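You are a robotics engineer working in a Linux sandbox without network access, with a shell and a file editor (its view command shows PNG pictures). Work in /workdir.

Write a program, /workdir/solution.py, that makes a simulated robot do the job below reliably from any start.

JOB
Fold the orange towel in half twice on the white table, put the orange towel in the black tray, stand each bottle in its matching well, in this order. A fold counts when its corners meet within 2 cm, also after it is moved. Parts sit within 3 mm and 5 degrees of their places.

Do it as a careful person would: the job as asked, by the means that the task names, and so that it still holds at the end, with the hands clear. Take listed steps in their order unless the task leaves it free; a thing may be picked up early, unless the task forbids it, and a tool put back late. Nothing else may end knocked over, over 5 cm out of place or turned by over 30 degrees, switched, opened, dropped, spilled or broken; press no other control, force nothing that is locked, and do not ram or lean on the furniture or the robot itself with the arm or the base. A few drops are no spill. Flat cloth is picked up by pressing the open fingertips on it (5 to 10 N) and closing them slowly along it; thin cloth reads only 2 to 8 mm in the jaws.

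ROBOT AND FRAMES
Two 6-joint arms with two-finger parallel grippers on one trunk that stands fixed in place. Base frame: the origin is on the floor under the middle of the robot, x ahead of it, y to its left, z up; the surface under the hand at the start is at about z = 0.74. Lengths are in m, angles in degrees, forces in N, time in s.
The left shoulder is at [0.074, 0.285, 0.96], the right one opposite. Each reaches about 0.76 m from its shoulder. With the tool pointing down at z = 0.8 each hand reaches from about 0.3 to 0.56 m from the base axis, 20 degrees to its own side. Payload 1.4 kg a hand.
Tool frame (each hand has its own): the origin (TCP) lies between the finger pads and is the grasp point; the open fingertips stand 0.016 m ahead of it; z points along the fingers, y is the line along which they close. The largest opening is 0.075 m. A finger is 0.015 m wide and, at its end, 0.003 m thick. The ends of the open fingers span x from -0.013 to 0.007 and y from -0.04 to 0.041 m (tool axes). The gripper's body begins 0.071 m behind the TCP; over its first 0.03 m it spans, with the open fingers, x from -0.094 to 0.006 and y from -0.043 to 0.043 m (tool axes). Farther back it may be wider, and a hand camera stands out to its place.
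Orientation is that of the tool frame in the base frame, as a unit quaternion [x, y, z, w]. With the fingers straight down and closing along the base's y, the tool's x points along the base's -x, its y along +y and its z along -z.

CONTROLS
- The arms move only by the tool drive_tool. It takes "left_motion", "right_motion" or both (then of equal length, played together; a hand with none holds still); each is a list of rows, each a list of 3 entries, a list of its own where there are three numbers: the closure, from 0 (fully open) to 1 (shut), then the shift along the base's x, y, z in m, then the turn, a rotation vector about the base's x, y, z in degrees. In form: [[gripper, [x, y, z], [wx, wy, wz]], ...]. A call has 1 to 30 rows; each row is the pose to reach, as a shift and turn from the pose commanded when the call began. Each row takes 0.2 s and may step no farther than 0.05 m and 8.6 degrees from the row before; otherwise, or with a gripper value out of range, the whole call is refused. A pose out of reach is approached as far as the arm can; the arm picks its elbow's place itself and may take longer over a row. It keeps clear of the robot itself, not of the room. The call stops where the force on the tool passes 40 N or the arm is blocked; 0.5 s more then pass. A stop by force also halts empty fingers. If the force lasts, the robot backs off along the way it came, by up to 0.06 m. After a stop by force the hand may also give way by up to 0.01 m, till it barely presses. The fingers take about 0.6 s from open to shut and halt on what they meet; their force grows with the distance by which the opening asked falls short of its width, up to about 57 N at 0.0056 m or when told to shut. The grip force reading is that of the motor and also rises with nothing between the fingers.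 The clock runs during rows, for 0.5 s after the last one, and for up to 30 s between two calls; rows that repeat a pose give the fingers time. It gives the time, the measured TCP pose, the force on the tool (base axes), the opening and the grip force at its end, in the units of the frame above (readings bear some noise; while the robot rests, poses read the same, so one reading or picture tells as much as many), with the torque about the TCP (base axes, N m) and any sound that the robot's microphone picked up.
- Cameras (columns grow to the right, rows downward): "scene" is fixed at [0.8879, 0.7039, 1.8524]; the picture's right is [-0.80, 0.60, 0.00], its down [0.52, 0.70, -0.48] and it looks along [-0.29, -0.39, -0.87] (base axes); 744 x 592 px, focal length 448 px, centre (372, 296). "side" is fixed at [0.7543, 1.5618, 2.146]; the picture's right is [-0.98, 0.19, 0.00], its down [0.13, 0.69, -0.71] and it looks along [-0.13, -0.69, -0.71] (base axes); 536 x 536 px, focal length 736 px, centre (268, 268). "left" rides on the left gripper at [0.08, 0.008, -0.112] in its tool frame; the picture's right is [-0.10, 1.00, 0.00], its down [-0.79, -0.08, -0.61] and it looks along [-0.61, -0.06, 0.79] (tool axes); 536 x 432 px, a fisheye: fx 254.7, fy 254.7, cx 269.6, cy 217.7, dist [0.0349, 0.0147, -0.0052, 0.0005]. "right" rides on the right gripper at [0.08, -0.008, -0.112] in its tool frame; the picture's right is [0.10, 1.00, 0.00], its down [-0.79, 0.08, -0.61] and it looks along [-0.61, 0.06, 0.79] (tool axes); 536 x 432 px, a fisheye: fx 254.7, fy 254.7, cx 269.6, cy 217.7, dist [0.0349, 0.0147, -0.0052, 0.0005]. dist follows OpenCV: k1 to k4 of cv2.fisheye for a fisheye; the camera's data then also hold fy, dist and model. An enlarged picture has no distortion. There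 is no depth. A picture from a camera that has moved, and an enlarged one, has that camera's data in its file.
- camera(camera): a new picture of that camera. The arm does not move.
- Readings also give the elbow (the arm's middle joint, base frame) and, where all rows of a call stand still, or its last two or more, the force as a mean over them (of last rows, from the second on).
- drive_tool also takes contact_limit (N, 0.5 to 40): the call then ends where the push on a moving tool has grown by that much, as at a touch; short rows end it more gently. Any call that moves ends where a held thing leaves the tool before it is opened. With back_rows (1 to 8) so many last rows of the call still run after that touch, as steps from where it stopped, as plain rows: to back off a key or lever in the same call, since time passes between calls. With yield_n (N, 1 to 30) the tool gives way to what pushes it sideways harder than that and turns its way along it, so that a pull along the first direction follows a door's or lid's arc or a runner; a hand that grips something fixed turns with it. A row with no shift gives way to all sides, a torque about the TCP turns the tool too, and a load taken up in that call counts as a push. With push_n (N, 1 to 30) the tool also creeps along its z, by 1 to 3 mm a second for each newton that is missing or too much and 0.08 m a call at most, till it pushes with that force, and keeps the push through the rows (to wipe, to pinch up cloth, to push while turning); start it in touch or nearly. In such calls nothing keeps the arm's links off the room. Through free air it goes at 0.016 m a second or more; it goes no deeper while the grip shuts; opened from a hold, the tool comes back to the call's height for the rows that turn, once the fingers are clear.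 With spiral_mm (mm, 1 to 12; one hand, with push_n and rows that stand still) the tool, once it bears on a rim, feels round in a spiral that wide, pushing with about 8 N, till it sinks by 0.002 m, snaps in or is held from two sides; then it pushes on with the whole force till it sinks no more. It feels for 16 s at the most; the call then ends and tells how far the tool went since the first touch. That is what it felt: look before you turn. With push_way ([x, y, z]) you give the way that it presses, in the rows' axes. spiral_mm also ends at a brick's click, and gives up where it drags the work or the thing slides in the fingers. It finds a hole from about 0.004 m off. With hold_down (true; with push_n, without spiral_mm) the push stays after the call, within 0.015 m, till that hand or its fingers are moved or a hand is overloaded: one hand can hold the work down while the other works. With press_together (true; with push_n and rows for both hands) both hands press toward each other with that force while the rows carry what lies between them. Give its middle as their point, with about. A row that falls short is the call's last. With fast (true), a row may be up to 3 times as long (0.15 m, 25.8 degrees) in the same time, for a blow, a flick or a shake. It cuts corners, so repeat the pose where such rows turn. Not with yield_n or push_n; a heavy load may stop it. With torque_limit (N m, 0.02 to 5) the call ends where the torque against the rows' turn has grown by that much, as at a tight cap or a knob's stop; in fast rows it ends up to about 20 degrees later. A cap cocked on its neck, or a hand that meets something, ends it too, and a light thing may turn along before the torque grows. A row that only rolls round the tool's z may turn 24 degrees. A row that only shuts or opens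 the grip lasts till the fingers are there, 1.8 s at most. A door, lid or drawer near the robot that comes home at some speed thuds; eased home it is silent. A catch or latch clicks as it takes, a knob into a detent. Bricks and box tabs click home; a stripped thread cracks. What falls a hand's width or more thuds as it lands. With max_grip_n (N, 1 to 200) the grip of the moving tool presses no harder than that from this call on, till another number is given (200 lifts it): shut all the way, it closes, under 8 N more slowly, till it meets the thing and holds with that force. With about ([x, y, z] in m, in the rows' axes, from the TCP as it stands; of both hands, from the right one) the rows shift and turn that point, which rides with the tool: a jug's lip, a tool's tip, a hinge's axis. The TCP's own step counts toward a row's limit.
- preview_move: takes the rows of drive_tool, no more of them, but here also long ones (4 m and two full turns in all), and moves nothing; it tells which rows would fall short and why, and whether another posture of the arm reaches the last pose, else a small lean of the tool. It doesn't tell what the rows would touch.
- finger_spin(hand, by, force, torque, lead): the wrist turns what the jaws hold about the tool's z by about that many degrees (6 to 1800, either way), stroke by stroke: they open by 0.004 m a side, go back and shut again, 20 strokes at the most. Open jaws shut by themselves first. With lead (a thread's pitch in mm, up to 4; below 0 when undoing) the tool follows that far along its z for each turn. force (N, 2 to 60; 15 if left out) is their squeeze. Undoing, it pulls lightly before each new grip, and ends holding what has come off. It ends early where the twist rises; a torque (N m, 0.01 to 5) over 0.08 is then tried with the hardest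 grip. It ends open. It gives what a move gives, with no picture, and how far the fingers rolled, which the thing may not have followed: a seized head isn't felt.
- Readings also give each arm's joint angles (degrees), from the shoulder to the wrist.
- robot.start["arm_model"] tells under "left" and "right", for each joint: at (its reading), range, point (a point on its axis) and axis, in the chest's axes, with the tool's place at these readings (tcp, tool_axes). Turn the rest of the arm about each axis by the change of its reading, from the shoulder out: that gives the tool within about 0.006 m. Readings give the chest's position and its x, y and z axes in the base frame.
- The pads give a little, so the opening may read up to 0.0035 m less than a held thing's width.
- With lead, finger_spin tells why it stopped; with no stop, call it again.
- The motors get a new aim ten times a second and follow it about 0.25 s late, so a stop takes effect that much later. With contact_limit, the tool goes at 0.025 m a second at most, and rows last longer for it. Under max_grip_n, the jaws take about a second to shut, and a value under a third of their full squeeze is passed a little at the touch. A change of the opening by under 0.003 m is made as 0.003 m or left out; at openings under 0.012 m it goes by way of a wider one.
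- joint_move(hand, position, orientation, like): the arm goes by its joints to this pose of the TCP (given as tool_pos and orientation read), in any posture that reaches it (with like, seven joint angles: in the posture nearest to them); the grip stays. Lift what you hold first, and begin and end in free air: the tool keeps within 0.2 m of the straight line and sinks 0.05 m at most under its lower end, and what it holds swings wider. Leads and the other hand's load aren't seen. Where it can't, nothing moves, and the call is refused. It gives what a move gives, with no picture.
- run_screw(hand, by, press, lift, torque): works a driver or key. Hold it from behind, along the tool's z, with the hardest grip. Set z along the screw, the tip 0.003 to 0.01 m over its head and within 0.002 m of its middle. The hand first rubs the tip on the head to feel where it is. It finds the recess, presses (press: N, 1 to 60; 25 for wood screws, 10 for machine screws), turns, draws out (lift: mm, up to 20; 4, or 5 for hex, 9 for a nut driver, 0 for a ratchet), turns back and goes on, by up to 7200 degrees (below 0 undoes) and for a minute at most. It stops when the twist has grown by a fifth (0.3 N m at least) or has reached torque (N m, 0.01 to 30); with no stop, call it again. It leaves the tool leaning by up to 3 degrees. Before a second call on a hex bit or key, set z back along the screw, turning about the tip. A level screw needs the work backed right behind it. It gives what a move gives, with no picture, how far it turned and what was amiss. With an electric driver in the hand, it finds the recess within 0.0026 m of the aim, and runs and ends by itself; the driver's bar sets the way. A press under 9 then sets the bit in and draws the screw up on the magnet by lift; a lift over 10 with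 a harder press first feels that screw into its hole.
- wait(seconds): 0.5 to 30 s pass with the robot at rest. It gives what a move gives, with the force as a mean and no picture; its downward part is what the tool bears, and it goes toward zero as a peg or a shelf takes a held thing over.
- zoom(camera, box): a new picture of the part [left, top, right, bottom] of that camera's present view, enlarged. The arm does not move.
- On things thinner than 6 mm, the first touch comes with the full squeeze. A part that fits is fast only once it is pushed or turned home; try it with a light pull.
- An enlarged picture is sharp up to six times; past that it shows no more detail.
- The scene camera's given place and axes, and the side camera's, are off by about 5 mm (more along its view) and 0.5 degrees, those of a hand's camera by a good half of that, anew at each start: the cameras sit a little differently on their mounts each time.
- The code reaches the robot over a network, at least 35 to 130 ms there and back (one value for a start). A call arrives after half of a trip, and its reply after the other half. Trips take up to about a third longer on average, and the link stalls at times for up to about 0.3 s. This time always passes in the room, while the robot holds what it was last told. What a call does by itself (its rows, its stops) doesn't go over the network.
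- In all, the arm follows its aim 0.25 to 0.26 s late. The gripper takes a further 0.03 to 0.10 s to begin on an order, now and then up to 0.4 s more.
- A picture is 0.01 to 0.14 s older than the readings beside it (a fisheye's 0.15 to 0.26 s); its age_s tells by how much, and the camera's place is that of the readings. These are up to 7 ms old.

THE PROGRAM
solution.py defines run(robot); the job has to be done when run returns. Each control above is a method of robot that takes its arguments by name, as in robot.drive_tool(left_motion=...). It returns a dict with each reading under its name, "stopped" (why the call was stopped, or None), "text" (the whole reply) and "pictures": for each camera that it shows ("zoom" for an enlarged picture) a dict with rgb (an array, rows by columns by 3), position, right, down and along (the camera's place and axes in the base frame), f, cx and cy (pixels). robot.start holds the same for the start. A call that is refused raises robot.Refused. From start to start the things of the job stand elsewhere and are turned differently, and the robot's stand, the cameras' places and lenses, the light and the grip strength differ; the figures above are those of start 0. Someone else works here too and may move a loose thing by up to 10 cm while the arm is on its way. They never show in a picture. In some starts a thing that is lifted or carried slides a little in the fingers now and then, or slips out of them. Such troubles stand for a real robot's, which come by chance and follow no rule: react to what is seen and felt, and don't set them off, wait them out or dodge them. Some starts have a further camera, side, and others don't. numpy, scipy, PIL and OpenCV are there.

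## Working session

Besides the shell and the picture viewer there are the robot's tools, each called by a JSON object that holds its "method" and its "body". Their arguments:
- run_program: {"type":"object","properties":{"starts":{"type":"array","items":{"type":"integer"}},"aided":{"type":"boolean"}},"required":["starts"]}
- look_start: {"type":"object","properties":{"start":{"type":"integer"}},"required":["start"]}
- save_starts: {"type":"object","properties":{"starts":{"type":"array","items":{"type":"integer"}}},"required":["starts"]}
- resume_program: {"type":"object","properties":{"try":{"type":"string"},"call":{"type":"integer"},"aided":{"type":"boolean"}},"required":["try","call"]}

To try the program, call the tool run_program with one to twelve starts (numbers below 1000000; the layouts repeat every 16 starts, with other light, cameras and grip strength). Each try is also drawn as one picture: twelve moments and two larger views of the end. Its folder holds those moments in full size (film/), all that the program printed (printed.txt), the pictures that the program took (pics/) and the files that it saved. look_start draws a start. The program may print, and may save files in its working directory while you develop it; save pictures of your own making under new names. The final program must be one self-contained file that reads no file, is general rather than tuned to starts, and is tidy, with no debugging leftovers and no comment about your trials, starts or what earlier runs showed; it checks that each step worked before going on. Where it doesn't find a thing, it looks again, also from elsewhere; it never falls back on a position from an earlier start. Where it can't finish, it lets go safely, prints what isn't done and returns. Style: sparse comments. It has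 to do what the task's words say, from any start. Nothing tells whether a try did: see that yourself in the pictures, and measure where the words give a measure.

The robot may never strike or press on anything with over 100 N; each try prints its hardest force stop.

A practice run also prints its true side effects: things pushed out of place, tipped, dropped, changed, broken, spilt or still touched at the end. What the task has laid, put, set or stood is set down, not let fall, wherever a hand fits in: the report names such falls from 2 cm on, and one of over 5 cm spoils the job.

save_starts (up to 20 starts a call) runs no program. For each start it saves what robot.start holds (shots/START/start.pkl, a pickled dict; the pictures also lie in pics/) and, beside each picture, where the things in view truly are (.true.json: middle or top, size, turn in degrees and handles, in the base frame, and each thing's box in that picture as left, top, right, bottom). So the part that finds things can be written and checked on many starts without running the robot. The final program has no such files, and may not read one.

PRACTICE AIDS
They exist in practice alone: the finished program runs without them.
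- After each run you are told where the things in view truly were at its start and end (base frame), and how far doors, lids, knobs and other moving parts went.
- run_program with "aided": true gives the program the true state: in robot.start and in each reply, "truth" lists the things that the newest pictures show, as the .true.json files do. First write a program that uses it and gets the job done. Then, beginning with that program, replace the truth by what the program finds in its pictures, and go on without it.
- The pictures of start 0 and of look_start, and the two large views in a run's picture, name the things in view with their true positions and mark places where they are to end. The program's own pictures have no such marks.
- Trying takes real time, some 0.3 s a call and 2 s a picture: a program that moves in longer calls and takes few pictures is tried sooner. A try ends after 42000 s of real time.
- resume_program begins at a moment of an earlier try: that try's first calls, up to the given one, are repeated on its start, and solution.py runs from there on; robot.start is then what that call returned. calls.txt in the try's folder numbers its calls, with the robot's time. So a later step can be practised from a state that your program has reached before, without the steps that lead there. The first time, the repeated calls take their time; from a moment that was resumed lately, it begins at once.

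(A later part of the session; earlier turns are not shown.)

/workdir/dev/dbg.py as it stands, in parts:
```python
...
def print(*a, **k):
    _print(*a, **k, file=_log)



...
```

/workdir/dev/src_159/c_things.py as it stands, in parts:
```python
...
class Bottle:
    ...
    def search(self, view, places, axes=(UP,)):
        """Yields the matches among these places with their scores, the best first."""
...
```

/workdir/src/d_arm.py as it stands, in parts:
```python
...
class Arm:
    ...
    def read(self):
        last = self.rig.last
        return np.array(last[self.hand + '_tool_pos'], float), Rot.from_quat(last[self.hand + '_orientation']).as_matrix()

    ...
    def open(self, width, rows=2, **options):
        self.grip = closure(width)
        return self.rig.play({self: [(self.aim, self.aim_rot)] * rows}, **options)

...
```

View /tmp/m.png

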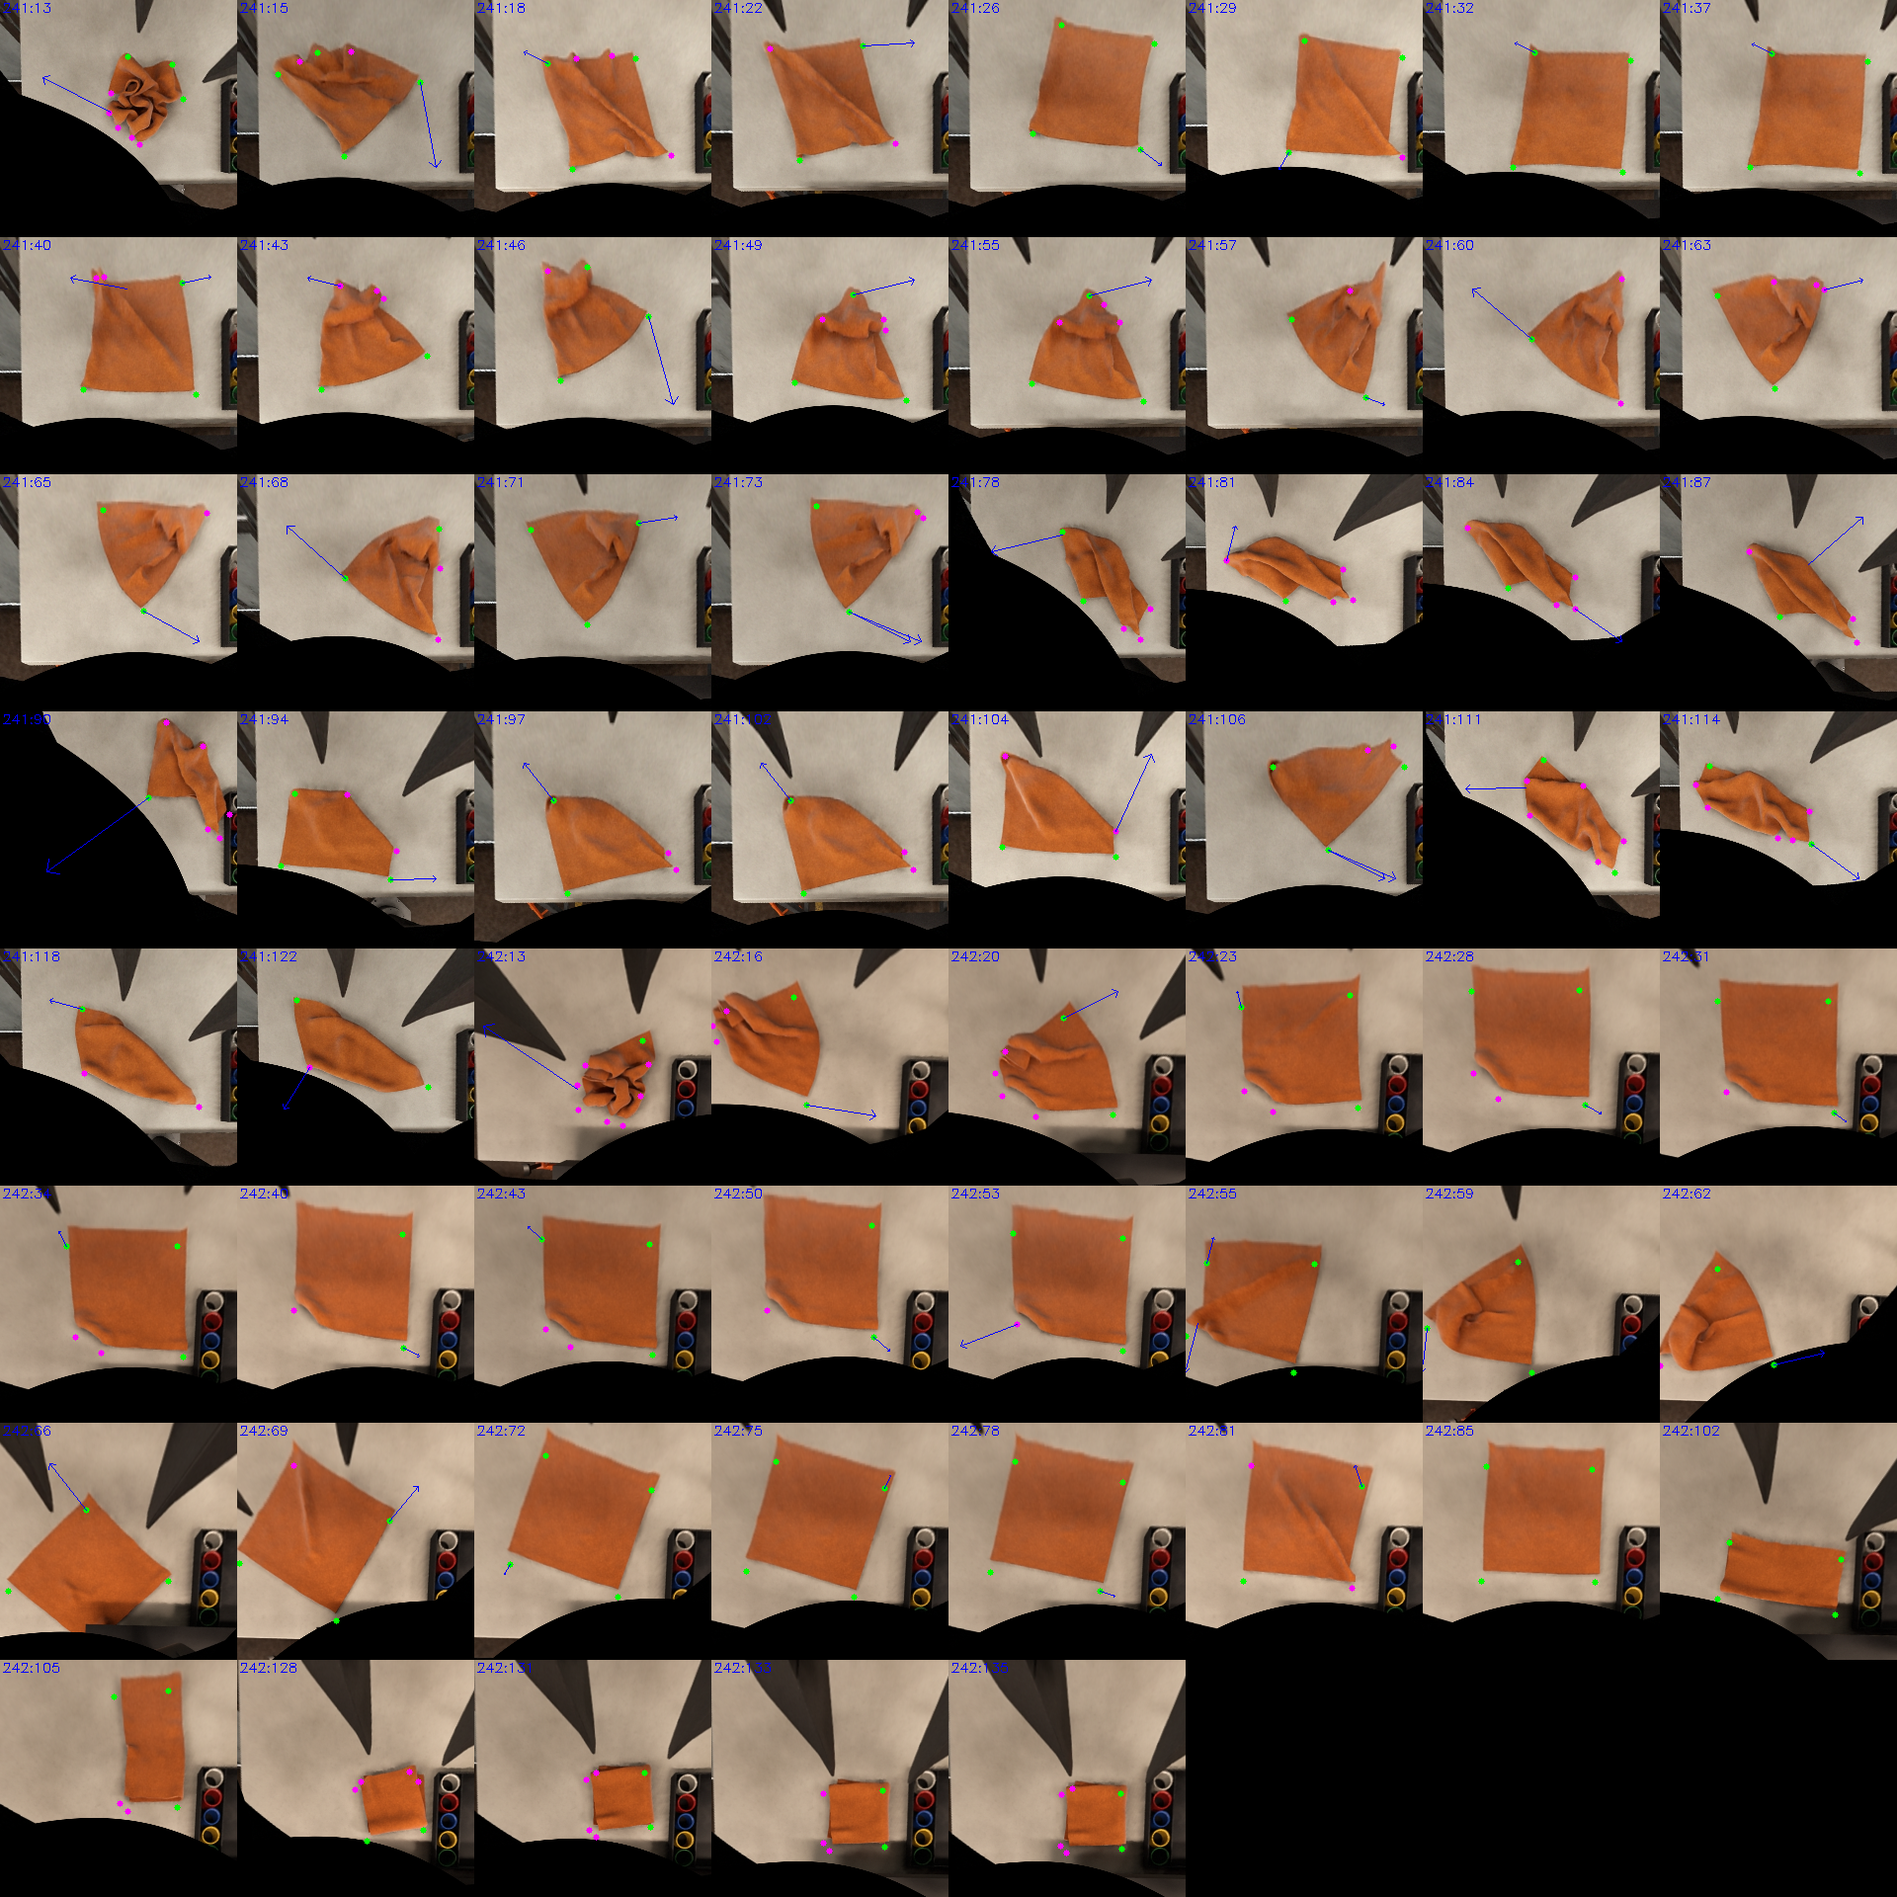

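```bash
cd /workdir && for f in $(grep -l '\] hands' runs/*/log.txt | tail -32); do echo -n "${f:5:12}: "; grep -v raw $f | grep -E '\] (hands|edge|setback the towel did not lie|stage fold1|stage take2)' | awk '{printf "%s ", ($3=="stage"?$4:$3)}' | cut -c1-150; echo; done | grep .; python3 - <<'EOF'
import glob,re
for f in sorted(glob.glob('/workdir/runs/1[3-7]*/log.txt')):
    L=[l for l in open(f).read().split('\n') if re.search(r'\] (shape|pull)',l)]
    for i,l in enumerate(L):
        if 'untuck' in l:
            v=[float(x) for x in re.findall(r'-?\d+\.\d*',l)]
            e,m=v[1:3],v[4:6]
            print(f[14:26],'hang %.0f'%(1000*((e[0]-m[0])**2+(e[1]-m[1])**2)**.5-20),'at %.2f %.2f'%tuple(m),[x.split()[3][2:4] for x in L[i-2:] if 'shape' in x][:7])
EOF
```

```text
048_start11/: hands 
111_start1/l: hands hands edge 
112_start13/: hands hands hands hands 
130_start30/: hands hands hands hands hands 
146_start172: fold1 hands edge take2 edge 
145_start161 hang 66 at 0.28 0.51 ['79', '66', '67', '65', '66', '78', '86']
145_start161 hang 79 at 0.68 0.49 ['82', '74', '75', '70', '84', '84', '88']
145_start162 hang 150 at 0.26 0.76 ['85', '57', '56', '58', '63', '70', '79']
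145_start164 hang 116 at 0.40 0.47 ['84', '65', '65', '57', '65', '92', '92']
146_start173 hang 144 at 0.68 0.05 ['85', '62', '62', '58', '59', '90', '86']
146_start173 hang 83 at 0.71 -0.03 ['92', '93', '87', '90', '88', '93', '81']
146_start173 hang 84 at 0.70 -0.01 ['93', '81', '81', '86', '87', '88', '90']
146_start177 hang 76 at 0.66 0.06 ['90', '81', '89', '92', '93', '51', '49']
146_start178 hang 158 at 0.22 0.72 ['85', '53', '53', '47', '59', '54', '56']
146_start184 hang 108 at 0.27 0.56 ['87', '69', '67', '68', '74', '95', '94']
147_start182 hang 151 at 0.64 0.07 ['81', '53', '51', '50', '51', '52', '47']
147_start182 hang 239 at 0.82 0.21 ['77', '59', '62', '58', '66', '63', '66']
147_start185 hang 164 at 0.57 0.44 ['78', '54', '52', '54', '70', '67', '72']
147_start185 hang 139 at 0.62 0.42 ['86', '60', '62', '69', '85', '86', '83']
147_start185 hang 124 at 0.70 0.53 ['90', '67', '67', '68', '81', '91', '92']
147_start189 hang 81 at 0.42 0.42 ['90', '80', '82', '91', '90', '51', '48']
147_start193 hang 121 at 0.71 0.10 ['82', '68', '69', '66', '68', '82', '96']
147_start194 hang 164 at 0.27 0.58 ['78', '44', '31', '44', '52', '52', '53']
147_start194 hang 80 at 0.30 0.51 ['86', '78', '74', '70', '72', '91', '85']
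147_start194 hang 122 at 0.23 0.59 ['84', '61', '63', '63', '66', '69', '86']
147_start194 hang 83 at 0.38 0.50 ['89', '77', '81', '87', '93', '94', '89']
147_start194 hang 146 at 0.59 0.22 ['80', '57', '59', '61', '66', '62', '68']
147_start194 hang 141 at 0.71 0.12 ['90', '64', '64', '64', '62', '79', '84']
147_start194 hang 126 at 0.39 0.20 ['85', '56', '56', '54', '59', '48', '55']
147_start194 hang 150 at 0.64 0.19 ['88', '60', '61', '91', '75', '75', '89']
147_start194 hang 150 at 0.59 0.25 ['89', '61', '65', '68', '63', '74', '89']
147_start194 hang 128 at 0.69 0.27 ['85', '65', '66', '72', '71', '71', '66']
147_start194 hang 129 at 0.70 0.26 ['87', '68', '64', '67', '74', '89', '95']
147_start194 hang 157 at 0.20 0.66 ['85', '51', '49', '47', '55', '52', '56']
147_start200 hang 144 at 0.37 0.85 ['79', '49', '49', '48', '51', '67', '66']
147_start200 hang 148 at 0.67 0.51 ['87', '59', '60', '55', '58', '60', '63']
147_start200 hang 359 at -0.00 0.15 ['85', '51', '80', '63', '92', '84', '86']
151_start193 hang 80 at 0.66 0.16 ['78', '71', '76', '68', '81', '81', '84']
151_start193 hang 81 at 0.55 0.20 ['82', '72', '73', '72', '68', '93', '90']
151_start201 hang 103 at 0.36 0.58 ['78', '81', '91', '92', '49', '33', '33']
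151_start210 hang 151 at 0.21 0.58 ['87', '56', '57', '57', '57', '89', '94']
151_start216 hang 94 at 0.28 0.57 ['88', '73', '70', '70', '71', '94', '95']
159_start225 hang 84 at 0.26 0.47 ['88', '75', '81', '88', '96', '51', '49']
159_start226 hang 82 at 0.31 0.48 ['94', '80', '84', '97', '51', '51', '26']
159_start232 hang 110 at 0.26 0.56 ['88', '69', '67', '67', '72', '93', '94']
159_start233 hang 154 at 0.31 0.56 ['87', '56', '56', '55', '57', '59', '53']
172_start241 hang 161 at 0.70 0.51 ['81', '53', '53', '56', '55', '51', '51']
172_start242 hang 136 at 0.25 0.73 ['80', '60', '57', '83', '94', '95', '94']
```

```bash
cd /workdir && for r in 145_start160 146_start172 151_start193 159_start224 172_start240; do grep -A3 "^HOLDS_BY" runs/$r/solution.py | grep -o "([-0-9., ]*))" | tr '\n' ' '; echo; done; cat > dev/f10.py <<'EOF'
import sys,glob,re,ast,numpy as np,itertools
np.set_printoptions(precision=1,suppress=True,linewidth=200)
T,E,N=[],[],[]
raws=lambda s:[np.array(ast.literal_eval(x),float) for x in re.findall(r'raw (.*)',s)]
for r in sys.argv[1:]:
  for d in sorted(glob.glob(f'/workdir/runs/{r}_start*')):
    L=open(d+'/log.txt').read()
    if 'stage take2' not in L or d.endswith('151_start199'): continue
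    part=L.split('stage take2')[1]
    if '] tips' not in part: continue
    pre=raws(L[:L.index(part)])[-1]
    far=np.argsort(-pre[:,0]); f=far[:2][np.argsort(pre[far[:2],2])]; n=far[2:][np.argsort(-pre[far[2:],2])]; o=[*f,*n]
    R=raws(part.split('] tips')[1])[2][o]
    a=np.radians(float(re.findall(r'\] edge \S+ (\S+)',part)[0])-90); u=np.array([[np.cos(a),np.sin(a)],[-np.sin(a),np.cos(a)]])
    A=(R[:,:2]-R[0,:2])@u.T; T.append(A); N.append(d[14:])
    if 'stage settle' in part and 'do not meet' not in part:
      S=part.split('stage stow')[1]; h=re.findall(r'oblong \((\S+) (\S+)\) (\S+) (\S+)',S)
      a=np.radians(float(h[0][3])-90); u=np.array([[np.cos(a),np.sin(a)],[-np.sin(a),np.cos(a)]])
      B=raws(S)[0][o]; C=raws(S.split('stage settle')[1])[0][o]
      E.append((C[:,:2]-C[0,:2])@np.array([[0,1],[-1,0]]).T-(B[:,:2]-B[0,:2])@u.T)
T,E=np.array(T),np.array(E)
print(len(T),len(E)); print('table',T.mean(0)[1:].ravel(),T.std(0)[1:].ravel()); print('stow',E.mean(0)[1:].ravel(),E.std(0)[1:].ravel())
sp=lambda M:np.linalg.norm(M[...,:,None,:]-M[...,None,:,:],axis=-1).max((-1,-2))
soft=lambda s:1/(1+np.exp((20-s)/1.2))
def rate(p):
    dx,dy,ax,ay,lx,ly=p
    M=T+np.array([[0,0],[ax,ay],[dx+.6*ax+lx/2,dy+ay/2+ly/2],[dx+.6*ax-lx/2,dy+ay/2-ly/2]])
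    s0=sp(M); s1=sp(M[:,None]+E[None])
    return soft(np.maximum(s0[:,None],s1)).mean(),soft(s0).mean(),soft(s1).mean()
print('now',100*np.array(rate(np.zeros(6))))
for i,nm in enumerate('dx dy ax ay lx ly'.split()):
    print(nm,*[f'{v:+d}: '+'/'.join(f'{100*x:.0f}' for x in rate(np.eye(6)[i]*v)) for v in (-6,-4,-2,2,4)],sep='   ')
from scipy.optimize import minimize
b=minimize(lambda p:rate(p)[0]+2e-4*(p**2).sum(),np.zeros(6),method='Powell'); print(b.x,100*np.array(rate(b.x)))
EOF
python3 dev/f10.py 145 146 151 159 172
```

```text
(0.0015, -0.011)) (-0.004, -0.009)) (0.011, 0.0)) (0.023, 0.004)) 
(0.0025, -0.014)) (-0.004, -0.009)) (0.011, 0.0)) (0.023, 0.004)) 
(0.0025, -0.014)) (-0.004, -0.009)) (0.003, -0.002)) (0.0245, 0.004)) 
(0.0025, -0.013)) (-0.004, -0.008)) (0.003, 0.0)) (0.0225, 0.006)) 
(0.0025, -0.013)) (-0.004, -0.008)) (0.003, 0.0)) (0.0225, 0.006)) 
57 55
table [ 6.5 -0.2 10.4 -0.9 -0.2 -2.6] [ 3.9  4.   6.5  4.4 10.2  6.9]
stow [-3.4 -1.  -3.5 -1.  -7.   0.1] [2.7 2.  3.7 2.7 5.4 4.5]
now [40.3 20.8 38.1]
dx   -6: 53/22/50   -4: 46/19/44   -2: 42/19/40   +2: 41/24/38   +4: 44/28/39
dy   -6: 49/27/46   -4: 44/23/42   -2: 42/22/39   +2: 40/21/38   +4: 42/21/39
ax   -6: 40/18/39   -4: 39/19/38   -2: 39/20/37   +2: 42/23/40   +4: 45/25/42
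ay   -6: 44/23/41   -4: 42/22/40   -2: 41/21/39   +2: 40/21/38   +4: 40/20/38
lx   -6: 26/17/23   -4: 30/17/27   -2: 34/19/32   +2: 48/25/46   +4: 57/32/54
ly   -6: 47/24/44   -4: 44/21/41   -2: 41/20/39   +2: 40/22/38   +4: 41/23/39
[  1.4   1.3  -3.3   1.7 -10.4  -0.1] [19.7 13.4 17.3]
```

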